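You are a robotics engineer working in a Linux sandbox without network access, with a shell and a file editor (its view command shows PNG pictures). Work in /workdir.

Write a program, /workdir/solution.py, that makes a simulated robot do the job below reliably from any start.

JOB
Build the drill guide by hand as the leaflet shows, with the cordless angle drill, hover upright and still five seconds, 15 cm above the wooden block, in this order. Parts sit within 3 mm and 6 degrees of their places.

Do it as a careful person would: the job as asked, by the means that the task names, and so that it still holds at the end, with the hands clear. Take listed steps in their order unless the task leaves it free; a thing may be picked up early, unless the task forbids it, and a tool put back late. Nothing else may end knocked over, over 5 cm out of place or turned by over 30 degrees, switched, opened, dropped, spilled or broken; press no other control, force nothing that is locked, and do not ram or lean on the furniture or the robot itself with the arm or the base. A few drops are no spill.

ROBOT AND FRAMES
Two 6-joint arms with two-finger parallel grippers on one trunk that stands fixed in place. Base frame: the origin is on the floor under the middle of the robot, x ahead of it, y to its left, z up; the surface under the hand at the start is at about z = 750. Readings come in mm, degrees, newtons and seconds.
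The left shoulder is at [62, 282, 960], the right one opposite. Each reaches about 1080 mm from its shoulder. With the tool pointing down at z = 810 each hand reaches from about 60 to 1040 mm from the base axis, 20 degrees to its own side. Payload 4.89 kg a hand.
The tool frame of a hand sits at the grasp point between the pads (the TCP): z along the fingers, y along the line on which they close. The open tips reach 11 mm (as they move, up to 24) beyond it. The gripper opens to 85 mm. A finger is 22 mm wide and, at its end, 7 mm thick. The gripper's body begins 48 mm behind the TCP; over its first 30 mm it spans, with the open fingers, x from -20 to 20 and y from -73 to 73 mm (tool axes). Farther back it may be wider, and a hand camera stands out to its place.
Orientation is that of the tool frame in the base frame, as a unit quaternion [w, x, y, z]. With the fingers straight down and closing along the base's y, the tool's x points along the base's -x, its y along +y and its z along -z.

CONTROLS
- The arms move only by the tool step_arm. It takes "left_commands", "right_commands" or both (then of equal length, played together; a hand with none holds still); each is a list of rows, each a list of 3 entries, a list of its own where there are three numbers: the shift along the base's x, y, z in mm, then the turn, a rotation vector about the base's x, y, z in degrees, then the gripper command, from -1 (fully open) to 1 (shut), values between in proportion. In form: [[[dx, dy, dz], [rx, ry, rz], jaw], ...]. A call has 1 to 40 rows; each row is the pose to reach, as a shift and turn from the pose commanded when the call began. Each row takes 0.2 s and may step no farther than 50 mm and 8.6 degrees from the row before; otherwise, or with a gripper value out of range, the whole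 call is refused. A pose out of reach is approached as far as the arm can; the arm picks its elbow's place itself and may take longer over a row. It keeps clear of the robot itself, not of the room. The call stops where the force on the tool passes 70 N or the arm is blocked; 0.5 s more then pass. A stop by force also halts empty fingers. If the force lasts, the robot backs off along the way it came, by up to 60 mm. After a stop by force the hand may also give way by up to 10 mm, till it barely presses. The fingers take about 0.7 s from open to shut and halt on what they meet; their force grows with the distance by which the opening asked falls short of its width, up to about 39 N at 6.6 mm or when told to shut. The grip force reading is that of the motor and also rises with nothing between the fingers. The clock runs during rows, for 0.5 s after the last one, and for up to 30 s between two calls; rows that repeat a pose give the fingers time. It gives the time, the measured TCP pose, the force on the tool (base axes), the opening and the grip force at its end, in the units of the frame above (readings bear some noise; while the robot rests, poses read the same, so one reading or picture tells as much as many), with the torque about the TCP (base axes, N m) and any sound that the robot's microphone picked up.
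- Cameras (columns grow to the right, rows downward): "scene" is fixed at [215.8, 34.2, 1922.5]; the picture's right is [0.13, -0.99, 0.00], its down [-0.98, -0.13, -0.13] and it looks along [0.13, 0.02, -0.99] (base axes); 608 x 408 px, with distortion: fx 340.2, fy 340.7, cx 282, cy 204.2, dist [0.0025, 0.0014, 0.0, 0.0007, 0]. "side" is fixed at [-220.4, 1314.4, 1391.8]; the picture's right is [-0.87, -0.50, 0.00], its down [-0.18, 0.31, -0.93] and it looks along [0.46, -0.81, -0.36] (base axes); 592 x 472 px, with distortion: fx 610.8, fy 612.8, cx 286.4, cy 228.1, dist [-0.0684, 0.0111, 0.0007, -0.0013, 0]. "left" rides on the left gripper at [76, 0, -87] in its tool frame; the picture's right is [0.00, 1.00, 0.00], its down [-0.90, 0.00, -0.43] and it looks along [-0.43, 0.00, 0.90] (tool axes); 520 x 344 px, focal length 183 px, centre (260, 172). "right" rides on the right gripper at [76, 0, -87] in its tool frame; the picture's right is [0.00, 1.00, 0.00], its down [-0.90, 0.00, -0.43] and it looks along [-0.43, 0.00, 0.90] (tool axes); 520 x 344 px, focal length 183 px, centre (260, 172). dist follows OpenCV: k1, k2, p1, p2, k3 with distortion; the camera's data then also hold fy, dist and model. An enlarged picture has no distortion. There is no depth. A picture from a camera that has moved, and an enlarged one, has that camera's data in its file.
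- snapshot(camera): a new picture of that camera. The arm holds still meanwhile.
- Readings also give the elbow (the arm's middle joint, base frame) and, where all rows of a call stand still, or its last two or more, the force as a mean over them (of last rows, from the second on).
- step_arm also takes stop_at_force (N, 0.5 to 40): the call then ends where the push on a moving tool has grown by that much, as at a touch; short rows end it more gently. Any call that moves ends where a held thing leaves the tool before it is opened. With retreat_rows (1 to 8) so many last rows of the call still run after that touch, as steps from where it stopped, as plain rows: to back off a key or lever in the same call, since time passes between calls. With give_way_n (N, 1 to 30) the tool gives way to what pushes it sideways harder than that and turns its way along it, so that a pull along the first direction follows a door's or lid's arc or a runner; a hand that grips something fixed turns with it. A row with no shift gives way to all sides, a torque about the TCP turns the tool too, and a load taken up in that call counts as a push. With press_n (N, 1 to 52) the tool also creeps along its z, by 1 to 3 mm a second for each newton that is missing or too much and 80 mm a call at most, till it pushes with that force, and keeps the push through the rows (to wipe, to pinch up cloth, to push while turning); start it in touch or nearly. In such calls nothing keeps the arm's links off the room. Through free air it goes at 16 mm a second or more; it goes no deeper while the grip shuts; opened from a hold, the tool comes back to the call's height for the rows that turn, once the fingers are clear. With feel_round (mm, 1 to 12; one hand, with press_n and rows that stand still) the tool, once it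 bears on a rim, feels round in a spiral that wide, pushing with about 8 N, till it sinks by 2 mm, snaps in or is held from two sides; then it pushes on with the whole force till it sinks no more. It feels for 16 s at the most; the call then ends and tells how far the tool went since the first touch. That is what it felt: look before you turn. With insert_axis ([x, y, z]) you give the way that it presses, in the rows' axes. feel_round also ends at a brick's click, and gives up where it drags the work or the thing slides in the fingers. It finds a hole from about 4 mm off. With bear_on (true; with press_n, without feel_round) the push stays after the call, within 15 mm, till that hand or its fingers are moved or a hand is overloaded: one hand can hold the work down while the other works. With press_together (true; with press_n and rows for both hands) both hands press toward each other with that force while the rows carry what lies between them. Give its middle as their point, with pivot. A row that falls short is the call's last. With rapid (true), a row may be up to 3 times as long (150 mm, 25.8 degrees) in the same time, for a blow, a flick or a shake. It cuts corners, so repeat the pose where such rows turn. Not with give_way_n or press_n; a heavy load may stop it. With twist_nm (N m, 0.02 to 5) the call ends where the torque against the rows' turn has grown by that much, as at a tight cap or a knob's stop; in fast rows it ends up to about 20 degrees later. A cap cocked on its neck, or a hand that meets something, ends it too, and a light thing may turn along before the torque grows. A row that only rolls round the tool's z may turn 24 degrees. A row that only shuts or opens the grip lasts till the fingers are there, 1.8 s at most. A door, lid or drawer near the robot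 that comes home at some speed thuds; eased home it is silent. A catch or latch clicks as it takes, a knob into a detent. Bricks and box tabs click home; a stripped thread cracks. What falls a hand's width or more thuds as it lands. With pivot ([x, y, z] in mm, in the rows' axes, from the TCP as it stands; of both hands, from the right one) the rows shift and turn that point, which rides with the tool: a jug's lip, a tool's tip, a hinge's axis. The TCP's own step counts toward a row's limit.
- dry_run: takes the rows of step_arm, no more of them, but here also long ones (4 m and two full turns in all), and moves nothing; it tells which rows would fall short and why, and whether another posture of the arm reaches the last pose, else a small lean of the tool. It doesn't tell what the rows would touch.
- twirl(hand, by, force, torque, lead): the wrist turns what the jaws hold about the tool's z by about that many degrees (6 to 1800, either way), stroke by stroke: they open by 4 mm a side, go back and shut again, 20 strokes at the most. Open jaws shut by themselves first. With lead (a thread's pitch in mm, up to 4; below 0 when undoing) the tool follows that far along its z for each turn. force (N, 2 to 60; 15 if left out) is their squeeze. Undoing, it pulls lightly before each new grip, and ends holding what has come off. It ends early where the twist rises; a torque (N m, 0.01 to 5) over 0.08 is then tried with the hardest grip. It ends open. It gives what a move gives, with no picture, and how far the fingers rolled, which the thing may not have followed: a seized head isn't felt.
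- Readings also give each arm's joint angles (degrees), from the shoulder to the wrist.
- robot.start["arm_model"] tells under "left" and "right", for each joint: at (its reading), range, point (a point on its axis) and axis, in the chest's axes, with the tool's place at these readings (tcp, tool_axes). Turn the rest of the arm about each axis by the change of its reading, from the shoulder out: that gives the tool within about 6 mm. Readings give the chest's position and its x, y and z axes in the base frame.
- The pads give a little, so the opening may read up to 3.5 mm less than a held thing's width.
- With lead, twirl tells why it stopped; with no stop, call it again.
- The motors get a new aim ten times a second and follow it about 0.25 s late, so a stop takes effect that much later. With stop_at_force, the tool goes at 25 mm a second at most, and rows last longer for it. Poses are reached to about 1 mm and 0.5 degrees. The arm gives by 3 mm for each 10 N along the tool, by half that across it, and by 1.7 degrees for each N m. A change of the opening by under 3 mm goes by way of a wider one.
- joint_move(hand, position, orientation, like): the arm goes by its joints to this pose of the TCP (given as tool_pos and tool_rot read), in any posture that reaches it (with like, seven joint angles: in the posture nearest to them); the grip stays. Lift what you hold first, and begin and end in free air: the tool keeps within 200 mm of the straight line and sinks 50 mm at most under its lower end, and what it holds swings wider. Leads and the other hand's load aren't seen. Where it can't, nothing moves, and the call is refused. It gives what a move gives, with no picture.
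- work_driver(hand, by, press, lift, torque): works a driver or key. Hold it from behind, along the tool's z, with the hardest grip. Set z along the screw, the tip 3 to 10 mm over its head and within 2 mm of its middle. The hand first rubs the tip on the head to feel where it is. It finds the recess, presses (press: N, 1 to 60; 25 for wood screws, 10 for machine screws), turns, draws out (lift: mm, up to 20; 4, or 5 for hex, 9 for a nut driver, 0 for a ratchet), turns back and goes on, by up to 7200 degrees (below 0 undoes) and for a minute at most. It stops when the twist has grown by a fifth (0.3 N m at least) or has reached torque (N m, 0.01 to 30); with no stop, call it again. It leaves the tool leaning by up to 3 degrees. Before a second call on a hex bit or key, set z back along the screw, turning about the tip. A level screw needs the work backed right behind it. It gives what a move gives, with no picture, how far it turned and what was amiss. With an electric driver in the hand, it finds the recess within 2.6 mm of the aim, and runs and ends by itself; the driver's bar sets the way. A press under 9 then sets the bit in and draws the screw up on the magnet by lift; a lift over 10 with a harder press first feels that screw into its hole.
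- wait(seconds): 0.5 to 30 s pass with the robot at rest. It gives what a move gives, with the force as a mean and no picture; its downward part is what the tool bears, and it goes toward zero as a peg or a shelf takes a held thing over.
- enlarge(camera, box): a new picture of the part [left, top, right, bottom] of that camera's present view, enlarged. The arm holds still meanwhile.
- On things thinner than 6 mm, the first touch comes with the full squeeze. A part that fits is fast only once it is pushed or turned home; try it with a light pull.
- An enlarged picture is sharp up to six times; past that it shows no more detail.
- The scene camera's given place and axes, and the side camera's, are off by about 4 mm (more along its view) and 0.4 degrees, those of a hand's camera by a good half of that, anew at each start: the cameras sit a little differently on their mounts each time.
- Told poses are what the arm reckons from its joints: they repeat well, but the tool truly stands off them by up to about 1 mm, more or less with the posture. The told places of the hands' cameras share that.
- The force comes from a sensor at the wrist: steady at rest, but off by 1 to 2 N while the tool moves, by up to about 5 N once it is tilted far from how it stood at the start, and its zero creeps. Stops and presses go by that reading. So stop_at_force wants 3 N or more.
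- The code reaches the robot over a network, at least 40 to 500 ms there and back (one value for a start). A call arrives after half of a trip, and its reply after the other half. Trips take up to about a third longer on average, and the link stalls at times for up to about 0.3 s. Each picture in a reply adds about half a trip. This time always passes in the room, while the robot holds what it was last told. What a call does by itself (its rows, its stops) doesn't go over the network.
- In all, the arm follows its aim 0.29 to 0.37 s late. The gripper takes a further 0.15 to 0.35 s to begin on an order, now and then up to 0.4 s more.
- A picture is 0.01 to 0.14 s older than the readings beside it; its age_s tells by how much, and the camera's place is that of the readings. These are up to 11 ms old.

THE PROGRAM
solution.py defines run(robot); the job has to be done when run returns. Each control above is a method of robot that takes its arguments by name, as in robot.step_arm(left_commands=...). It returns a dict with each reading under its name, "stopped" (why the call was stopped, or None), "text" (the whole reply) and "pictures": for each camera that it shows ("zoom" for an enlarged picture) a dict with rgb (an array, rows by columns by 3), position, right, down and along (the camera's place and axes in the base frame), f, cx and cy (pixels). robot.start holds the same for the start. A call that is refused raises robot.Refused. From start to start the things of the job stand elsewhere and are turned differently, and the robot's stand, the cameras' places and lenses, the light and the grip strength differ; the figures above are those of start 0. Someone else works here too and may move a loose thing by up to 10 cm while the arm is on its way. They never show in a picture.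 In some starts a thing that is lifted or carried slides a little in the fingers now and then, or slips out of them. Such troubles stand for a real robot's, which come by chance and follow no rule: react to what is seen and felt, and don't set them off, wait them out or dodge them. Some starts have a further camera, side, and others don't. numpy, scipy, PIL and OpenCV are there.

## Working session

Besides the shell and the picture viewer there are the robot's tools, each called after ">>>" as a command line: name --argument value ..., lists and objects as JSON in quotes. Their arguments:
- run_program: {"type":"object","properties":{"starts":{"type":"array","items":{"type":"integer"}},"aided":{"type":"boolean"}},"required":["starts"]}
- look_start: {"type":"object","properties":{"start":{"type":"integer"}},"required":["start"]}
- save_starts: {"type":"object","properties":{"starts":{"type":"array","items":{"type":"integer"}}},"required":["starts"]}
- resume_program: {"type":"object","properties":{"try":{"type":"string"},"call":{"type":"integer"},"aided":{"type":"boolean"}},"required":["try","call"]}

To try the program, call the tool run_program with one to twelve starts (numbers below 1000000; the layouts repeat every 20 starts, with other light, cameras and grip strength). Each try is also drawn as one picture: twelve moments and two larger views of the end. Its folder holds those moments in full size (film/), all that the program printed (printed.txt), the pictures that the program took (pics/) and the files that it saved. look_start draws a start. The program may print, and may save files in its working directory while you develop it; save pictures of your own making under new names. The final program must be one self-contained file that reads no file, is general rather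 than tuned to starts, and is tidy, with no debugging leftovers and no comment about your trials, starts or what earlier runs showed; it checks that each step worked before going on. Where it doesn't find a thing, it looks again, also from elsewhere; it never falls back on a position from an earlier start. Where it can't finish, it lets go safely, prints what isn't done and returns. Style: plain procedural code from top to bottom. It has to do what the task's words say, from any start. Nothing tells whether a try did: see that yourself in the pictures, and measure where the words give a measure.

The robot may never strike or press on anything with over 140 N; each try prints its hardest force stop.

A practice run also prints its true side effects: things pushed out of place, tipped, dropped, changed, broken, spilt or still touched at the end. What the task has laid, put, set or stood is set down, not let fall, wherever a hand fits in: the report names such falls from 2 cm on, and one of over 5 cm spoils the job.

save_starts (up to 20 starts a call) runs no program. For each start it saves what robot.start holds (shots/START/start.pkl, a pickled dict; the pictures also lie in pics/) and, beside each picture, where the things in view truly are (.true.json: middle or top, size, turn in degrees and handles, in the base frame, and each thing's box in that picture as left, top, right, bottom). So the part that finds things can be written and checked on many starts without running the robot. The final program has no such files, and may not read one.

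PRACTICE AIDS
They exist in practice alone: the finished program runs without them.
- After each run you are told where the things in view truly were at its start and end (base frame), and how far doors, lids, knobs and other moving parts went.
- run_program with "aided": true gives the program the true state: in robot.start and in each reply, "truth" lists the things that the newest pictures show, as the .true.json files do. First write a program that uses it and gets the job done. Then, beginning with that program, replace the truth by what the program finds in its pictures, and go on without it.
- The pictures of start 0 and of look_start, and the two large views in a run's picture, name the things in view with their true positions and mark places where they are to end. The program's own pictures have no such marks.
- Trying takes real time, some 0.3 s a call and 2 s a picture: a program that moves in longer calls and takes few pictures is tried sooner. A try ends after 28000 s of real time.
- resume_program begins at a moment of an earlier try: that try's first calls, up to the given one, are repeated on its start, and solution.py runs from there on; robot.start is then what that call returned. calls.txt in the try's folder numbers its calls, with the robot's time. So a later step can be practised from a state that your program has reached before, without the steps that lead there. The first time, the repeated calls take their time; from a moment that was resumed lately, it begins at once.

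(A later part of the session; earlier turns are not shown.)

View /workdir/v/a.png

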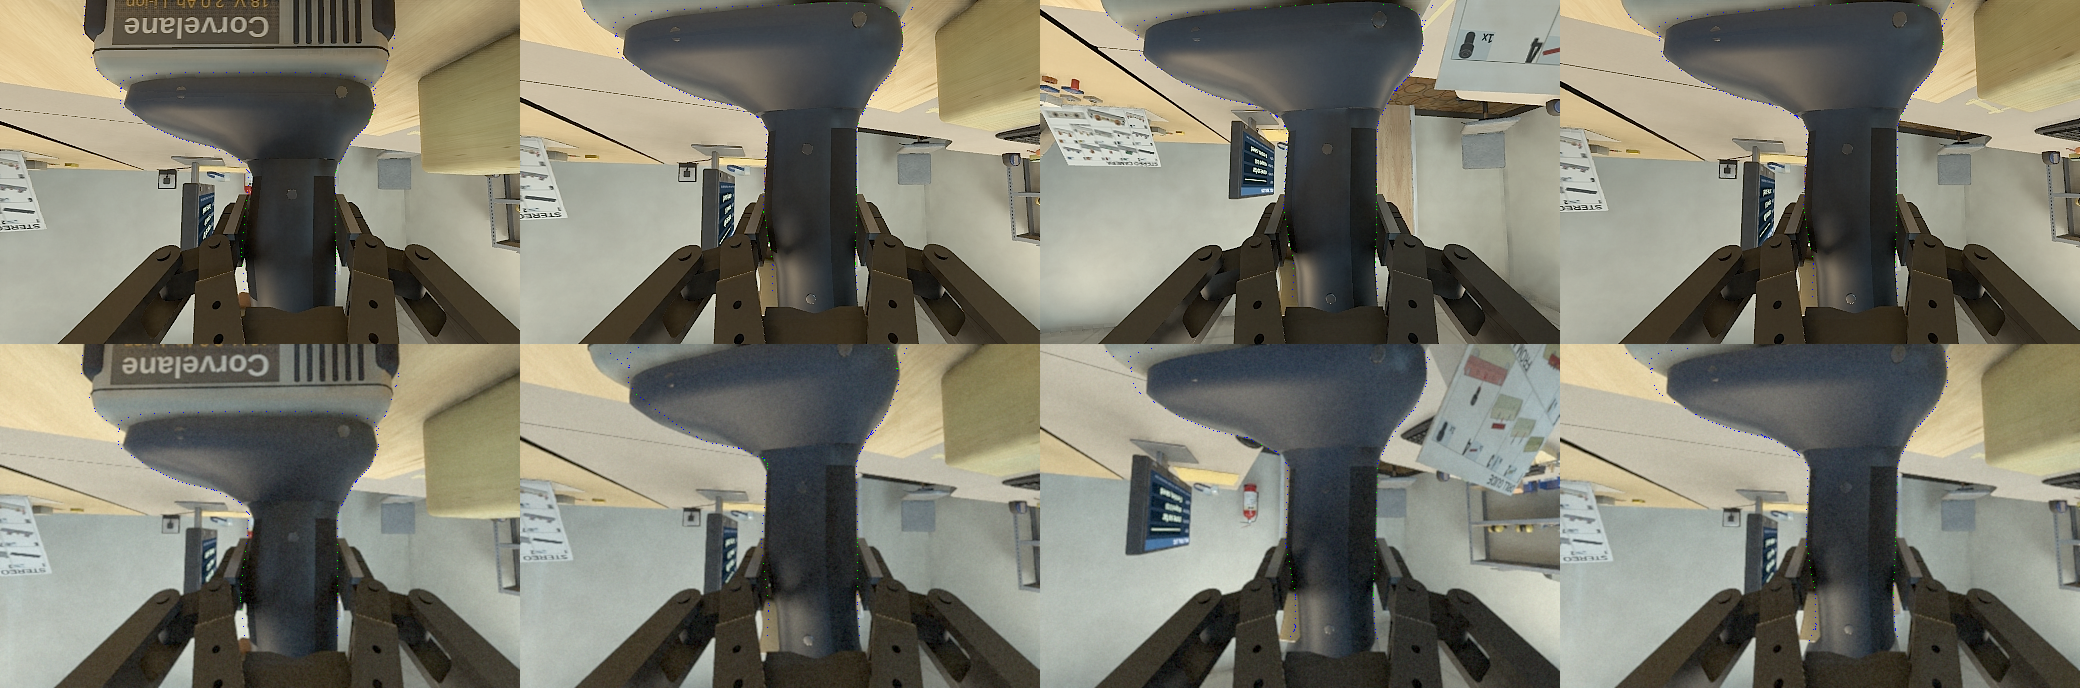

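```bash
cd /workdir && wc -l src/*.py && cat build.sh && cat src/a_head.py src/b_arm.py src/c_io.py
```

```text
   83 src/a_head.py
   51 src/b_arm.py
  139 src/c_io.py
  219 src/d_shape.py
  102 src/e_fit.py
  216 src/f_plan.py
  291 src/g_find.py
  225 src/h_grip.py
  229 src/i_measure.py
  290 src/j_job.py
   43 src/z_dev.py
 1888 total
#!/bin/bash
# ./build.sh -> dev build with logging ; ./build.sh final -> strips #DEV lines
cd /workdir
if [ "$1" = final ]; then cat src/[a-y]_*.py | grep -v '#DEV' > solution.py; else cat src/*.py > solution.py; fi
python3 -c "import solution" && wc -l solution.py
"""Build the drill guide, then hover the angle drill over the wooden block.

Lengths are in mm, angles in degrees, forces in newtons. A pose is a 4 x 4 matrix in the base frame.
"""
import itertools

import cv2
import numpy as np
from scipy import ndimage
from scipy.optimize import least_squares
from scipy.spatial.transform import Rotation, Slerp

HANDS = ("right", "left")
SIDE = {"right": 1.0, "left": -1.0}
# The parts in the leaflet's order. Their slots count hole pitches from the middle of the guide.
SLOTS = {"post": (2, -2), "bar": (0,), "black bushing": (0,), "gold bushing": (1, -1)}
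HOVER_HEIGHT = 150.0
HOVER_TIME = 5.0
ATTEMPTS = 12
UP = np.array([0.0, 0.0, 1.0])
DOWNWARD = np.diag([-1.0, 1.0, -1.0])  # the tool's axes with the fingers straight down
FULL_OPENING = 85.0
STAND_OFF = 55.0  # how far back along the fingers an approach begins
RELEASE_GAP = 5.0  # how far each finger opens to let go


def require(condition, complaint):
    if not condition:
        raise RuntimeError(complaint)


# ---------------------------------------------------------------- poses

def unit(v):
    v = np.asarray(v, float)
    return v / np.maximum(np.linalg.norm(v, axis=-1, keepdims=True), 1e-9)


def turn(vector):
    return Rotation.from_rotvec(np.asarray(vector, float), degrees=True).as_matrix()


def turn_vector(matrix):
    return Rotation.from_matrix(matrix).as_rotvec(degrees=True)


def pose_of(place=(0, 0, 0), axes=None):
    pose = np.eye(4)
    pose[:3, 3] = place
    if axes is not None:
        pose[:3, :3] = axes
    return pose


def flat_pose(x, y, z, yaw):
    return pose_of((x, y, z), turn((0, 0, yaw)))


def yaw_of(pose):
    return np.degrees(np.arctan2(pose[1, 0], pose[0, 0]))


def lean_of(pose):
    return np.degrees(np.arccos(np.clip(pose[2, 2], -1, 1)))


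def shifted(pose, shift):
    return pose_of(shift) @ pose


def carry(pose, points):
    """Points of a body's own frame in the base frame, for one pose or a stack of them."""
    points = np.asarray(points, float)
    if points.ndim == 1:
        return pose[..., :3, :3] @ points + pose[..., :3, 3]
    return points @ np.swapaxes(pose[..., :3, :3], -1, -2) + pose[..., None, :3, 3]


def gap_between(a, b):
    """Distance and angle between two poses."""
    return np.linalg.norm(a[:3, 3] - b[:3, 3]), np.linalg.norm(turn_vector(a[:3, :3] @ b[:3, :3].T))


# ---------------------------------------------------------------- the arm's geometry

def read_arm(start, hand):
    """Link lengths and joint ranges from the arm model that comes with the start."""
    model = start["arm_model"][hand]
    point, axis = np.array(model["point"]), np.array(model["axis"])

    def across(a, b, along):
        return np.linalg.norm(np.cross(a - b, along))

    return {"foot": point[0] + np.array(start["chest position"]), "side": SIDE[hand],
            "upper": across(point[3], point[1], axis[1]), "fore": across(point[4], point[3], axis[1]),
            "offset": abs((point[5] - point[0]) @ axis[1]), "link": across(point[6], point[5], axis[6]),
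            "tool": across(np.array(model["tcp"]), point[5], axis[5]),
            "range": np.delete(np.array(model["range"]), 2, axis=0)}


def solve_arm(arm, poses):
    """Joint angles, the chain of joint places and the degrees of play left, for a stack of tool poses."""
    side, x, z = arm["side"], poses[:, :3, 0], poses[:, :3, 2]
    wrist = poses[:, :3, 3] - arm["tool"] * z - arm["foot"]
    out = np.maximum(np.hypot(wrist[:, 0], wrist[:, 1]), arm["offset"])
    swing = np.arctan2(wrist[:, 1], wrist[:, 0]) - np.arcsin(side * arm["offset"] / out)
    ahead = np.stack([np.cos(swing), np.sin(swing), 0 * swing], 1)
    left = np.cross(UP, ahead)
    link = unit(np.cross(z, left))
    knuckle = wrist - arm["link"] * link
    far, high = (knuckle * ahead).sum(1), knuckle[:, 2]
    upper, fore = arm["upper"], arm["fore"]
    bend = np.arccos(np.clip((far ** 2 + high ** 2 - upper ** 2 - fore ** 2) / (2 * upper * fore), -1, 1))
    lift = np.arctan2(far, high) - np.arctan2(fore * np.sin(bend), upper + fore * np.cos(bend))
    nod = lift + bend + np.arctan2(link[:, 2], (link * ahead).sum(1))
    sway = np.pi / 2 - side * np.arcsin(np.clip((z * left).sum(1), -1, 1))
    roll = side * np.arctan2((np.cross(x, link) * z).sum(1), -(link * x).sum(1))
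    angles = np.degrees(np.stack([side * swing, lift, bend, nod, sway, roll], 1))
    play = np.minimum(angles - arm["range"][:, 0], arm["range"][:, 1] - angles).min(1)
    play = np.min([play, angles[:, 2] - 12, angles[:, 4] - 15, 165 - angles[:, 4], (out - 190) / 5], axis=0)
    elbow = upper * (np.sin(lift)[:, None] * ahead + np.cos(lift)[:, None] * UP)
    inward = side * arm["offset"] * left
    chain = np.stack([inward, elbow + inward, elbow, knuckle - inward, knuckle, wrist], 1) + arm["foot"]
    return angles, chain, play


def tool_axes(arm, angles):
    """The tool's orientation at these joint angles."""
    side = arm["side"]
    swing, lift, bend, nod, sway, roll = angles
    return (turn((0, 0, side * swing)) @ turn((0, lift + bend - nod, 0)) @ turn((side * (90 - sway), 0, 0))
            @ turn((0, 180, 0)) @ turn((0, 0, side * roll)))


# ---------------------------------------------------------------- moving and taking pictures

CAMERA_MOUNT = pose_of((75.7, 0, -87), turn((0, -25.5, 0)) @ turn((0, 0, 90)))


def note(job, reply):
    job["now"].update({key: value for key, value in reply.items() if key != "pictures"})
    for k in reply:  #DEV
        if "sound" in k or "heard" in k or "micro" in k: say(job, "   SOUND", k, reply[k])  #DEV
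    return reply


def tool_pose(job, hand):
    """The tool's pose as read, less the steady offset by which it differs from its camera's told place."""
    w, x, y, z = job["now"][hand + "_tool_rot"]
    place = job["now"][hand + "_tool_pos"] + np.mean(job["offsets"][hand], axis=0)
    return pose_of(place, Rotation.from_quat([x, y, z, w]).as_matrix())


def opening(job, hand):
    return job["now"][hand + "_grip_width"]


def check_hold(job):
    held = job["held"]
    if held is not None:
        require(abs(opening(job, job["hand"]) - held["width"]) < 5, "the %s slipped out" % held["kind"])


def between(a, b, share):
    return pose_of(a[:3, 3] + share * (b[:3, 3] - a[:3, 3]),
                   turn(share * turn_vector(b[:3, :3] @ a[:3, :3].T)) @ a[:3, :3])


def play_poses(job, hand, poses, widths=None, **options):
    """Lead the tool through poses that are a row apart. Returns why it was stopped, or None.

    Rows count from the commanded pose, which isn't told. job["aim"] follows it, pulled gently toward the readings.
    """
    widths = [job["asked"][hand]] * len(poses) if widths is None else widths
    for first in range(0, len(poses), 40):
        aim, batch = job["aim"][hand], poses[first:first + 40]
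        rows = [[(pose[:3, 3] - aim[:3, 3]).tolist(), turn_vector(pose[:3, :3] @ aim[:3, :3].T).tolist(),
                 float(1 - 2 * width / FULL_OPENING)] for pose, width in zip(batch, widths[first:])]
        reply = note(job, job["robot"].step_arm(**{hand + "_commands": rows}, **options))
        reached = tool_pose(job, hand)
        if reply["stopped"] or gap_between(reached, batch[-1])[0] > 10:
            job["aim"][hand] = reached
            say(job, "   stop:", reply["stopped"], np.round(gap_between(reached, batch[-1]), 1), job["now"][hand + "_force"])  #DEV
            return reply["stopped"] or "fell short"
        job["aim"][hand] = between(batch[-1], reached, 0.3)
    return None


def eased(distance, angle, step):
    """Shares of a move, row by row, with a soft start and end and at most step mm a row."""
    count = int(np.ceil(1.5 * max(distance / step, angle / 7.5))) + 1
    share = np.arange(1, count + 1) / count
    return share ** 2 * (3 - 2 * share)


def straight(start, goal, step=40.0):
    return np.array([between(start, goal, share) for share in eased(*gap_between(start, goal), step)])


def move_straight(job, hand, goal, step=40.0, **options):
    return play_poses(job, hand, straight(job["aim"][hand], goal, step), **options)


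def set_fingers(job, hand, *widths):
    """Take the fingers through these openings, and return the opening that they end at."""
    widths = np.clip(widths + widths[-1:] * 3, 0, FULL_OPENING)
    job["asked"][hand] = widths[-1]
    play_poses(job, hand, [job["aim"][hand]] * len(widths), widths)
    return opening(job, hand)


def camera_pose(picture):
    axes = np.array([picture["right"], picture["down"], picture["along"]]).T
    return pose_of(picture["position"], Rotation.from_matrix(axes).as_matrix())


def project(view, points):
    local = (np.asarray(points) - view["pose"][:3, 3]) @ view["pose"][:3, :3]
    return view["centre"] + view["f"] * local[..., :2] / np.maximum(local[..., 2:], 1.0)


def ray_to_height(view, pixels, height):
    flat = (np.asarray(pixels, float) - view["centre"]) / view["f"]
    rays = np.concatenate([flat, np.ones_like(flat[..., :1])], -1) @ view["pose"][:3, :3].T
    return view["pose"][:3, 3] + rays * (height - view["pose"][2, 3]) / rays[..., 2:]


def look(job, hand, points):
    """A picture from a hand's camera, enlarged so that these points just fit in."""
    lens = dict(job["lens"][hand], pose=tool_pose(job, hand) @ CAMERA_MOUNT @ job["fix"][hand])
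    size, pixels = size_of(lens), project(lens, points)
    low, high = np.clip(pixels.min(0), 0, size), np.clip(pixels.max(0), 0, size)
    half = size / 2 * np.clip(((high - low) / size).max(), 1 / 6, 0.9)
    middle = np.clip((low + high) / 2, half, size - half)
    reply = job["robot"].enlarge(camera=hand, box=np.r_[middle - half, middle + half].tolist())
    job["truth"] = reply.get("truth")  #DEV
    return make_view(job, hand, reply["pictures"]["zoom"])


def own_screens(job, hand, tool):
    """The parts of a hand that stand in its camera's view."""
    fingers, links, _ = hand_solids(opening(job, hand))
    return placed(fingers + links, tool)


def make_view(job, hand, picture):
    told = camera_pose(picture)
    tool = told @ np.linalg.inv(CAMERA_MOUNT)
    job["offsets"][hand].append(tool[:3, 3] - job["now"][hand + "_tool_pos"])
    view = {"rgb": picture["rgb"], "f": picture["f"], "centre": np.array([picture["cx"], picture["cy"]]) - 0.5,
            "hand": hand, "told": told, "pose": told @ job["fix"][hand], "tool": tool,
            "screens": own_screens(job, hand, tool)}
    log_view(job, view)  #DEV
    return view


def size_of(view):
    return np.array(view["rgb"].shape[1::-1], float)


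def new_job(robot):
    job = {"robot": robot, "now": {}, "things": [], "held": None, "hand": HANDS[0], "sheet": 762.0, "levels": {},
           "plywood": pose_of((580, 0, 762)), "fence": [], "surveys": 0, "failed": [], "at work": None,
           "hovered": False, "drill's place": None,
           "asked": dict.fromkeys(HANDS, FULL_OPENING), "fix": dict.fromkeys(HANDS, np.eye(4)),
           "offsets": {hand: [] for hand in HANDS}, "arm": {hand: read_arm(robot.start, hand) for hand in HANDS}}
    job["log"] = []  #DEV
    note(job, robot.start)
    job["lens"] = {hand: make_view(job, hand, robot.start["pictures"][hand]) for hand in HANDS}
    job["aim"] = {hand: tool_pose(job, hand) for hand in HANDS}
    return job
```

```bash
cd /workdir && cat src/i_measure.py
```

```text
# ---------------------------------------------------------------- measuring from close by

def hole_pixels(view, block):
    """The middles of the block's two holes in a view, or None where they aren't both clear."""
    single, pixels = dict(BLOCK_HOLES, holes=[(0, 0, 0, 6)]), []
    for *centre, _ in BLOCK_HOLES["holes"]:
        guess = slide_to_edges(single, block @ pose_of(centre), [view], 12)[0]
        pose, score = fit(single, guess, [view], (3, 3, 0.01, 0.01, 0.01, 0.01), 1.5, slack=0.001)
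        if score < 0.6:
            return None
        pixels.append(project(view, pose[:3, 3]))
    return np.array(pixels)


def calibrate(job, hand):
    """Find how the hand's camera truly sits, by viewing the block's holes from many sides."""
    block, holes = the(job, "block"), np.array(BLOCK_HOLES["holes"])[:, :3]
    area = carry(block["pose"], corners([box((-100, 100), (-22, 22), (0, 1))]))
    poses, _, cost = view_poses(job, hand, area, others(job, block), (210, 280, 380))
    roll = solve_arm(job["arm"][hand], poses)[0][:, 5]
    cost[np.abs(roll) > 125] = np.inf
    chosen, turns = [int(np.argmin(cost + np.abs(roll) / 100))], Rotation.from_matrix(poses[:, :3, :3])
    while len(chosen) < 7:
        novelty = np.min([np.degrees((turns * turns[i].inv()).magnitude()) / 2
                          + angle_to(poses[:, :3, 2], poses[i, :3, 2]) for i in chosen], axis=0)
        chosen.append(int(np.argmin(cost - novelty / 25)))
    sightings = []
    for i in sorted(chosen, key=lambda i: roll[i]):
        if travel(job, hand, poses[i]):
            view = look(job, hand, area)
            sightings.append((view, hole_pixels(view, block["pose"])))
    sightings = [(view, pixels) for view, pixels in sightings if pixels is not None]
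    require(len(sightings) >= 5, "the block's holes aren't where they were seen")

    def misses(x):
        fix, points = pose_of(x[:3], turn(x[3:6])), carry(flat_pose(*x[6:]), holes)
        each = [(project(dict(view, pose=view["told"] @ fix), points) - pixels) / view["f"] * 250
                for view, pixels in sightings]
        return np.r_[np.ravel(each), 0.1 * x[:3] / 3, 0.1 * x[3:6] / 0.3]

    result = least_squares(misses, np.r_[np.zeros(6), block["pose"][:3, 3], yaw_of(block["pose"])])
    say(job, "cal", hand, len(sightings), result.x, np.abs(result.fun).max().round(2), result.fun.std().round(2))  #DEV
    require(np.abs(result.fun).max() < 0.9, "the views of the block's holes disagree")
    job["fix"][hand] = pose_of(result.x[:3], turn(result.x[3:6]))
    job["levels"][hand] = result.x[8] - BLOCK_HEIGHT
    set_level(job, job["levels"][hand])
    block["pose"] = flat_pose(*result.x[6:])


def set_level(job, level):
    """Take the work top to be at this height, with all that stands on it."""
    for thing in job["things"]:
        thing["pose"] = shifted(thing["pose"], (level - job["sheet"]) * UP)
    job["sheet"] = level


def use_hand(job, hand):
    require(park(job, other_hand(hand)), "the other hand can't get out of the way")
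    job["hand"] = hand
    set_level(job, job["levels"].get(hand, job["sheet"]))


def close_views(job, hand, points, area, screens, count, distances, slant):
    """Pictures of an area from different sides, about slant degrees off the vertical, with these points in sight."""
    poses, directions, cost = view_poses(job, hand, points, screens, distances)
    cost += (np.abs(angle_to(directions, UP) - slant) / 15) ** 2
    views = []
    for _ in range(count):
        i = go_to_best(job, hand, poses, cost + joint_travel(job, hand, poses) / 90)
        require(i is not None, "there is no clear way to look from close by")
        views.append(look(job, hand, area))
        cost += 4 * np.clip(1 - angle_to(directions, directions[i]) / 45, 0, 1)
    return views


def measure_loose(job, hand, thing):
    """Pin down a loose thing's pose from two close views, and that of the board or the drill right beside it."""
    kind, shape, screens = thing["kind"], SHAPES[thing["kind"]], others(job, thing)
    area = points = corners(solids_of(thing), 6)
    points[:, 2] = np.maximum(points[:, 2], thing["pose"][2, 3] + 1)
    if kind == "bar":
        guesses, distances = [thing["pose"] @ pose_of((slide, 0, 0)) for slide in (-PITCH, 0, PITCH)], (220, 280, 380)
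    elif kind == "drill":
        guesses, distances = [thing["pose"] @ flat_pose(0, 0, 0, yaw) for yaw in range(-12, 13, 2)], (380, 450, 520)
    else:
        place = resting_places(job, carry(thing["pose"], [(shape["seat"] + shape["head"]) / 2 * UP]))[0]
        guesses, distances = stances(shape, place), (170, 230, 320, 430)
        area, points = around(place), skin(solids_of(thing), 20)
    job["tag"] = "loose " + kind  #DEV
    views = close_views(job, hand, points, area, screens, 2, distances, 30)
    pose, score = best_fit(kind, guesses, views, screens, 8, 0.4)
    say(job, "loose", kind, brief(pose), round(score, 2), "was", brief(thing["pose"]))  #DEV
    require(score > least_score(kind), "the %s isn't where it was seen" % kind)
    thing.update({"pose": pose, "measured by": hand})
    for neighbour in (the(job, "board"), the(job, "drill")):
        if neighbour is not thing and distance_to(solids_of(neighbour), corners(solids_of(thing))).min() < 35:
            pose, score = refine(neighbour["kind"], neighbour["pose"], views, others(job, neighbour), 1.5)
            if score > 0.4:
                neighbour["pose"] = pose


def still_there(job, hand, thing):
    """Whether a thing just ahead of the fingers is where it is taken to be."""
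    shape, area, screens = SHAPES[thing["kind"]], corners(solids_of(thing), 6), others(job, thing)
    job["tag"] = "pre " + thing["kind"]  #DEV
    if thing["kind"] == "drill":
        views = [look(job, side, corners(solids_of(thing), 70)) for side in HANDS]
        near, far = (slide_to_edges(shape, thing["pose"], views, reach, screens, 3)[1] for reach in (6, 102))
        say(job, "pre drill", round(near, 2), round(far, 2))  #DEV
        return near > 0.85 * far
    score = fit(shape, thing["pose"], [look(job, hand, area)], (0.5, 0.5, 0.5, 0.3, 0.3, 0.3), 2, None, screens, 0.2)[1]
    say(job, "pre", round(score, 2))  #DEV
    return score > 0.7 * least_score(thing["kind"])


def fitted_parts(job, kind=None):
    return [thing for thing in job["things"] if "slot" in thing and kind in (None, thing["kind"])]


def move_block(job, pose):
    """The block lies level at this pose, with what has been built on it."""
    block, pose = the(job, "block"), flat_pose(*pose[:3, 3], yaw_of(pose))
    for thing in fitted_parts(job):
        thing["pose"] = pose @ np.linalg.inv(block["pose"]) @ thing["pose"]
    block["pose"] = pose


def seat_pose(job, kind, slot):
    """Where a part belongs. The slot counts hole pitches from the middle of the guide."""
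    block = the(job, "block")["pose"]
    if kind == "post":
        return block @ pose_of((slot * PITCH, 0, -SHAPES["post"]["seat"]))
    if kind == "bar":
        a, b = (post["pose"][:2, 3] for post in sorted(fitted_parts(job, "post"), key=lambda post: post["slot"]))
        return flat_pose(*(a + b) / 2, block[2, 3] + 27, np.degrees(np.arctan2(*(b - a)[::-1])))
    bar = fitted_parts(job, "bar")[0]["pose"]
    along = np.sign(bar[:3, 0] @ block[:3, 0]) * slot * PITCH
    return flat_pose(*carry(bar, (along, 0, 7))[:2], block[2, 3] + 34 - SHAPES[kind]["seat"], yaw_of(block))


def fit_on_block(job, thing, view):
    """Fit the block's open holes, or a part that sits on it, holding it level at its height."""
    shape, held = BLOCK_HOLES if thing["kind"] == "block" else SHAPES[thing["kind"]], job["held"]
    screens = others(job, thing) + placed(SHAPES[held["kind"]]["solids"], view["tool"] @ held["grip"])
    guess = slide_to_edges(shape, thing["pose"], [view], 9, screens)[0]
    pose, score = fit(shape, guess, [view], (2, 2, 0.15, 0.15, 0.15, 1), 2, screens=screens, slack=0.1)
    say(job, "seat", thing["kind"], (pose - thing["pose"])[:3, 3], round(score, 2))  #DEV
    require(score > 0.7 * least_score(thing["kind"]), "the %s isn't where it was" % thing["kind"])
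    return pose


def measure_seat(job, hand, kind):
    """Look again at what the part in the hand goes into or onto."""
    block = the(job, "block")
    bearers = [block] if kind == "post" else fitted_parts(job, "post" if kind == "bar" else "bar")
    heights, slant = {"post": ((1, 2), 15), "bar": ((22, 47), 25)}.get(kind, ((35, 36), 15))
    points = carry(block["pose"], skin([box((-102, 102), (-22, 22), heights)], 25))
    job["tag"] = "seat " + kind  #DEV
    view = close_views(job, hand, points, points, others(job, *fitted_parts(job)), 1, (200, 250, 330, 420), slant)[0]
    poses = [fit_on_block(job, thing, view) for thing in bearers]
    move_block(job, poses[0] @ np.linalg.inv(bearers[0]["pose"]) @ block["pose"])
    for thing, pose in zip(bearers, poses):
        thing["pose"] = flat_pose(*pose[:3, 3], yaw_of(pose))


def part_in_hand(thing, view):
    """The pose of a held part: as it was, unless its outline fits clearly better after a slide or a swing."""
    shape, tool = SHAPES[thing["kind"]], view["tool"]
    pads = tool @ pose_of((fingertip(thing["width"]) - 8) * UP)
    kept, kept_score = fit(shape, tool @ thing["grip"], [view], (0.5, 0.7, 0.4, 0.7, 1.5, 0.7), 2, pads, slack=0.01)
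    swung = [slide_to_edges(shape, nudged(kept, pads, (0, 0, 0, 0, swing, 0)), [view], 10, plane=tool[:3, ::2].T)
             for swing in range(-24, 25, 4)]
    start = max(swung, key=lambda result: result[1])[0]
    free, free_score = max((fit(shape, guess, [view], (4, 0.7, 4, 0.7, 8, 0.7), 3, pads, slack=0.01)
                            for guess in (kept, start)), key=lambda result: result[1])
    thing["note"] = "%.2f %.2f %s" % (kept_score, free_score, "FREE" * bool(free_score > kept_score + 0.1))  #DEV
    return free if free_score > kept_score + 0.1 else kept


def drill_in_hand(drill, view):
    """The pose of the held drill, which can sink a long way between the pads, swing, and twist about its handle."""
    shape, tool = SHAPES["drill"], view["tool"]
    pads = tool @ pose_of((fingertip(drill["width"]) - 19) * UP)
    starts = [nudged(tool @ drill["grip"] @ pose_of(-sink * UP), pads, (0, 0, 0, 0, swing, 0))
              for sink in range(0, 61, 12) for swing in range(-24, 25, 6)]
    slid = sorted((slide_to_edges(shape, start, [view], 10, step=2, plane=tool[:3, ::2].T) for start in starts),
                  key=lambda result: -result[1])
    fits = [fit(shape, guess, [view], DG, 3, pads, slack=0.01)
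            for guess in [tool @ drill["grip"]] + [pose for pose, _ in slid[:6]]]
    pose, score = max(fits, key=lambda result: result[1])
    drill["note"] = "%.2f %.2f" % (fits[0][1], score)  #DEV
    return pose if score > fits[0][1] + 0.05 else fits[0][0]


def measure_held(job, hand):
    """See how the thing sits between the pads now."""
    check_hold(job)
    thing = job["held"]
    job["tag"] = "held " + thing["kind"]  #DEV
    view = look(job, hand, corners(placed(SHAPES[thing["kind"]]["solids"], tool_pose(job, hand) @ thing["grip"]), 8))
    pose = drill_in_hand(thing, view) if thing["kind"] == "drill" else part_in_hand(thing, view)
    say(job, "held", delta(view["tool"], pose, thing["grip"]), thing["note"])  #DEV
    thing["grip"] = np.linalg.inv(view["tool"]) @ pose


def sits_in_place(job, thing, views):
    shape, screens = SHAPES[thing["kind"]], others(job, thing)
    pose, score = fit(shape, thing["pose"], views, (1.5, 1.5, 1, 1, 1, 0.5), 2.5, screens=screens)
    distance, angle = gap_between(pose, thing["pose"])
    say(job, "sits", thing["kind"], pose[:3, 3] - thing["pose"][:3, 3], round(angle, 1), round(score, 2))  #DEV
    return score > 0.6 * least_score(thing["kind"]) and distance < 3 and angle < 6


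def inspect_guide(job):
    """Look the guide over from two sides. A part that doesn't show in its place is to be looked for elsewhere."""
    points = np.concatenate([skin(solids_of(thing), 20) for thing in fitted_parts(job)])
    points = points[points[:, 2] > the(job, "block")["pose"][2, 3] + 1]
    job["tag"] = "inspect"  #DEV
    views = close_views(job, job["hand"], points, points.mean(0) + 1.2 * (points - points.mean(0)),
                        others(job, *fitted_parts(job)), 2, (220, 280, 360), 40)
    in_sight = [thing for thing in fitted_parts(job) if thing["kind"] != "post" or not fitted_parts(job, "bar")]
    amiss = []
    for thing in in_sight:
        doubted = not sits_in_place(job, thing, views)
        amiss += [thing["kind"]] * (doubted and not thing.get("doubted"))
        thing["doubted"] = doubted
    require(not amiss, "not seen in its place: " + ", ".join(amiss))
```

```bash
cd /workdir && cat src/j_job.py
```

```text
# ---------------------------------------------------------------- the steps of the job

def back_off(job, hand):
    move_straight(job, hand, job["aim"][hand] @ pose_of(-STAND_OFF * UP), 14)


def take(job, plan):
    """Grip a measured thing and lift it clear."""
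    thing, hand = plan["thing"], plan["hand"]
    require("tool" in plan, "no hand can get at the " + thing["kind"])
    tool, wide = thing["pose"] @ plan["tool"], plan["width"] + 2 * plan["gap"]
    say(job, "take", thing["kind"], hand, "z", tool[:3, 2], "in part", plan["tool"][:3, 2], "w", plan["width"], "gap", plan["gap"], "cost", round(plan["cost"], 2), "to", plan["goal"].get("slot", brief(plan["goal"]["pose"])))  #DEV
    set_fingers(job, hand, wide)
    require(travel(job, hand, tool @ pose_of(-STAND_OFF * UP)), "there is no clear way to the " + thing["kind"])
    require(still_there(job, hand, thing), "the %s has been moved" % thing["kind"])
    if move_straight(job, hand, tool, 8, stop_at_force=6):
        back_off(job, hand)
        raise RuntimeError("the fingers met something on the way to the " + thing["kind"])
    width = set_fingers(job, hand, *np.arange(wide - 4, plan["width"] - 9, -4), 0)
    say(job, "   width", width, job["now"][hand + "_gripper_force"], job["now"][hand + "_force"])  #DEV
    if abs(width + 1.5 - plan["width"]) > (7 if thing["kind"] == "drill" else 4):
        set_fingers(job, hand, max(wide, width + 2 * RELEASE_GAP))
        back_off(job, hand)
        raise RuntimeError("the fingers missed the " + thing["kind"])
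    thing.update({"grip": np.linalg.inv(tool_pose(job, hand)) @ thing["pose"], "width": width, "gripped": None,
                  "measured by": None})
    job["held"] = thing
    measure_held(job, hand)
    move_straight(job, hand, shifted(job["aim"][hand], 45 * UP), 10)
    measure_held(job, hand)


def study(job, things, goal_lists):
    """Choose the one of these things that can best be brought to a goal, measure it, and return the plan."""
    for _ in range(4):
        plan = choose_plan(job, things, goal_lists)
        thing, hand = plan["thing"], plan["hand"]
        things, job["at work"] = [thing], (thing["kind"], hand)
        use_hand(job, hand)
        if thing.get("measured by") == hand:
            break
        measure_loose(job, hand, thing)
    return plan


def let_go(job, hand):
    thing, job["held"] = job["held"], None
    thing["pose"] = tool_pose(job, hand) @ thing["grip"]
    gap = 16 if thing["kind"] == "drill" else RELEASE_GAP
    set_fingers(job, hand, thing["width"] - 2, thing["width"] + 4, thing["width"] + 1.5 + 2 * gap)
    back_off(job, hand)


def tool_for(job, hand, goal, near=None):
    """The tool pose that has the held thing at the goal, or at a turn of it that is as good."""
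    thing = job["held"]
    tools = np.array([goal @ spin @ np.linalg.inv(thing["grip"]) for spin in spins_of(thing["kind"])])
    if near is not None:
        return min(tools, key=lambda tool: gap_between(tool, near)[1])
    for leeway in (0, 2, 5, 10):
        cost = cost_of_arriving(job, hand, thing, pose_of(leeway * UP) @ tools, thing["width"])
        if np.isfinite(cost.min()):
            return tools[np.argmin(cost + joint_travel(job, hand, tools) / 200)]
    raise RuntimeError("the %s can't be brought to its place in this grip" % thing["kind"])


def lower_to_touch(job, hand, tool, force, beyond):
    """Go down to this pose and beyond, till the held thing bears on something. Returns how far above it that is."""
    before = job["now"][hand + "_force"][2]
    stopped = move_straight(job, hand, shifted(tool, -beyond * UP), 4, stop_at_force=force)
    say(job, "   down: miss", tool_pose(job, hand)[:3, 3] - tool[:3, 3], job["now"][hand + "_force"], "before", before)  #DEV
    check_hold(job)
    borne = job["now"][hand + "_force"][2] - before
    require(stopped or borne > 2.5, "nothing was felt under the " + job["held"]["kind"])
    return tool_pose(job, hand)[2, 3] - tool[2, 3]


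def set_down(job, hand, tool):
    """Set the held thing down where this tool pose has it, and let go once it bears there."""
    thing = job["held"]
    goal = tool @ thing["grip"]
    require(travel(job, hand, shifted(tool, 45 * UP)), "there is no clear way to set the %s down" % thing["kind"])
    measure_held(job, hand)
    tool = goal @ np.linalg.inv(thing["grip"])
    if not move_straight(job, hand, shifted(tool, 12 * UP), 6, stop_at_force=7):
        lower_to_touch(job, hand, tool, 12 if thing["kind"] == "drill" else 4, 12)
    let_go(job, hand)


def push_home(job, hand, tool, depth):
    """Lower the held part into its seat, feeling for the hole if it meets the rim. Returns whether it went in."""
    thing = job["held"]
    end = shifted(tool, short_of_seat(thing, thing["grip"]) * UP)
    move_straight(job, hand, shifted(tool, (depth + 6) * UP), 8)
    if lower_to_touch(job, hand, end, 7, 4) > 3:
        play_poses(job, hand, [job["aim"][hand]] * 3, press_n=10, feel_round=4, insert_axis=[0, 0, -1])
        check_hold(job)
        say(job, "   felt round:", tool_pose(job, hand)[:3, 3] - end[:3, 3])  #DEV
    return tool_pose(job, hand)[2, 3] - end[2, 3] < (4 if thing["kind"] == "bar" else 9)


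def insert(job, hand, thing, slot):
    kind, tool = thing["kind"], None
    depth = 24.0 if kind == "bar" else SHAPES[kind]["seat"]
    for _ in range(4):
        measure_seat(job, hand, kind)
        seat = seat_pose(job, kind, slot)
        tool = tool_for(job, hand, shifted(seat, short_of_seat(thing, thing["grip"]) * UP), tool)
        require(travel(job, hand, shifted(tool, (depth + 22) * UP)), "the %s didn't get to the guide" % kind)
        measure_held(job, hand)
        tool = tool_for(job, hand, seat, tool)
        if push_home(job, hand, tool, depth):
            break
        move_straight(job, hand, shifted(job["aim"][hand], (tool[2, 3] + depth + 25 - job["aim"][hand][2, 3]) * UP), 6)
        measure_held(job, hand)
    else:
        raise RuntimeError("the %s doesn't go in" % kind)
    let_go(job, hand)
    thing.update(pose=seat, slot=slot)
    job.update(failed=[], hovered=False)
    job["tag"] = "after " + kind  #DEV
    if not sits_in_place(job, thing, [look(job, hand, corners(solids_of(thing), 8))]):
        inspect_guide(job)


def open_slots(job, kind):
    return [slot for slot in SLOTS[kind] if slot not in [thing["slot"] for thing in fitted_parts(job, kind)]]


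def carry_out(job, plan):
    take(job, plan)
    hand, thing, goal = plan["hand"], plan["thing"], plan["goal"]
    if "slot" in goal:
        insert(job, hand, thing, goal["slot"])
    else:
        set_down(job, hand, tool_for(job, hand, goal["pose"]))
        thing["pose"] = goal["pose"]


def set_aside(job, thing):
    if thing["kind"] == "drill":
        plan = study(job, [thing], [places_aside(job, thing)])
        job["drill's place"] = thing["pose"]
    else:
        plan = study(job, [thing], stopovers(job, thing["kind"]))
    carry_out(job, plan)


def shove(job, hand, thing):
    """Push a part that can't be gripped a little way with the fingertips, and see where that leaves it."""
    start, end = choose_shove(job, hand, thing)
    say(job, "shove", thing["kind"], brief(thing["pose"]), (end - start)[:3, 3], start[:3, 2])  #DEV
    set_fingers(job, hand, 0)
    require(travel(job, hand, start @ pose_of(-STAND_OFF * UP)), "there is no clear way to the " + thing["kind"])
    if not move_straight(job, hand, start, 8, stop_at_force=6):
        move_straight(job, hand, end, 4, stop_at_force=5)
        move_straight(job, hand, start, 8, stop_at_force=6)
    back_off(job, hand)
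    set_fingers(job, hand, FULL_OPENING)
    survey(job)


def fit_part(job, kind):
    """Fit a loose part; those that lie go first. Where no grip allows that, move it, or what is in the way."""
    loose = [thing for thing in job["things"] if thing["kind"] == kind and "slot" not in thing]
    require(loose, "no loose %s was found" % kind)
    loose = [thing for thing in loose if lean_of(thing["pose"]) > 45] or loose
    seats = [{"pose": seat_pose(job, kind, slot), "cost": 0.0, "slot": slot} for slot in open_slots(job, kind)]
    goal_lists, measured = [seats, *stopovers(job, kind)], any(thing.get("measured by") for thing in loose)
    obstacle = obstacle_to(job, loose, goal_lists)
    if obstacle is not None:
        set_aside(job, obstacle)
        return
    plan = study(job, loose, goal_lists)
    if "tool" in plan:
        carry_out(job, plan)
    elif measured:
        shove(job, plan["hand"], plan["thing"])


def put_back(job, hand):
    thing, pose = job["held"], job["held"]["pose"]
    set_down(job, hand, pose @ np.linalg.inv(thing["grip"]))
    thing["pose"] = pose


def hover_drill(job):
    """Hold the drill upright and still over the middle of the block, then put it back."""
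    drill, middle = the(job, "drill"), carry(the(job, "block")["pose"], BLOCK_BODY[0][0][:3, 3])
    goals = [{"pose": flat_pose(*middle[:2], job["sheet"] + BLOCK_HEIGHT + HOVER_HEIGHT, yaw_of(drill["pose"]) + yaw),
              "cost": abs(yaw) / 100} for yaw in sorted(range(-90, 91, 15), key=abs)]
    plan = study(job, [drill], [goals])
    take(job, plan)
    hand, goal = plan["hand"], plan["goal"]["pose"]
    if job["drill's place"] is not None:
        drill["pose"] = job["drill's place"]
    for _ in range(5):
        require(travel(job, hand, goal @ np.linalg.inv(drill["grip"])), "the drill didn't get over the block")
        show_truth(job, ("angle drill", "trigger", "switch", "battery", "block"))  #DEV
        note(job, job["robot"].wait(seconds=HOVER_TIME + 2))
        measure_held(job, hand)
        pose = tool_pose(job, hand) @ drill["grip"]
        say(job, "hover", brief(pose), job["now"][hand + "_force"], opening(job, hand))  #DEV
        job["tag"] = "hover"; look(job, other_hand(hand), np.r_[corners(placed(SHAPES["drill"]["solids"], pose), 10), corners(solids_of(the(job, "block")))])  #DEV
        job["hovered"] = gap_between(pose, goal)[0] < 3 and lean_of(pose) < 2
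        if job["hovered"]:
            break
    put_back(job, hand)
    job["drill's place"] = None
    require(still_there(job, hand, drill), "the drill isn't seen where it was put back")
    require(job["hovered"], "the drill didn't stay still in the hand")


def return_drill(job):
    """Bring the drill back from where it was set aside."""
    carry_out(job, study(job, [the(job, "drill")], [[{"pose": job["drill's place"], "cost": 0.0}]]))
    job["drill's place"] = None


def carry_on(job):
    """Look at how things stand, and do what is left of the job."""
    if len(job["levels"]) < len(HANDS):
        find_large_things(job, overview(job))
    for hand in HANDS:
        if hand not in job["levels"]:
            use_hand(job, hand)
            job["tag"] = "cal"  #DEV
            calibrate(job, hand)
    survey(job)
    show_truth(job, ("post", "guide bar", "bushing", "block", "angle drill"))  #DEV
    for kind in SLOTS:
        for _ in range(5 + 3 * len(SLOTS[kind])):
            if open_slots(job, kind):
                fit_part(job, kind)
        require(not open_slots(job, kind), "the %s can't be got into a grip that fits it" % kind)
    inspect_guide(job)
    if not job["hovered"] or job["drill's place"] is not None:
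        hover_drill(job)


def free_hand(job):
    """Rise clear, and put back what is still between the fingers; with no way there, set it down straight below."""
    hand, thing = job["hand"], job["held"]
    if job["aim"][hand][2, 3] < job["sheet"] + 200:
        if thing is None or opening(job, hand) < 3:
            back_off(job, hand)
        else:
            move_straight(job, hand, shifted(job["aim"][hand], 50 * UP), 10, stop_at_force=25)
    if thing is not None and opening(job, hand) >= 3:
        thing["width"] = opening(job, hand)
        if not succeeds(job, put_back, hand) and opening(job, hand) >= 3:
            height = job["aim"][hand][2, 3] - job["sheet"]
            move_straight(job, hand, shifted(job["aim"][hand], -height * UP), 5, stop_at_force=6)
            let_go(job, hand)
    job["held"] = None
    set_fingers(job, hand, FULL_OPENING)


def succeeds(job, step, *arguments):
    """Do a step, and say what went wrong if it fails."""
    try:
        step(job, *arguments)
    except (RuntimeError, job["robot"].Refused) as trouble:
        print("Trouble:", trouble)
        say(job, "TROUBLE", trouble)  #DEV
        return False
    return True


def run(robot):
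    job = new_job(robot)
    try:  #DEV
        work(job)  #DEV
    finally:  #DEV
        save_log(job)  #DEV
def work(job):  #DEV
    for _ in range(ATTEMPTS):
        if succeeds(job, carry_on):
            break
        job["failed"].append(job["at work"])
        succeeds(job, free_hand)
    if job["drill's place"] is not None and not succeeds(job, return_drill):
        succeeds(job, free_hand)
    for hand in HANDS:
        succeeds(job, park, hand)
    left = ["fit the " + kind for kind in SLOTS for _ in open_slots(job, kind)]
    left += ["see the %s in its place" % thing["kind"] for thing in fitted_parts(job) if thing.get("doubted")]
    left += [] if job["hovered"] else ["hover the drill"]
    left += [] if job["drill's place"] is None else ["put the drill back"]
    print("Not done: " + ", ".join(left) if left else "The guide is built, and the drill has hovered over the block.")
```

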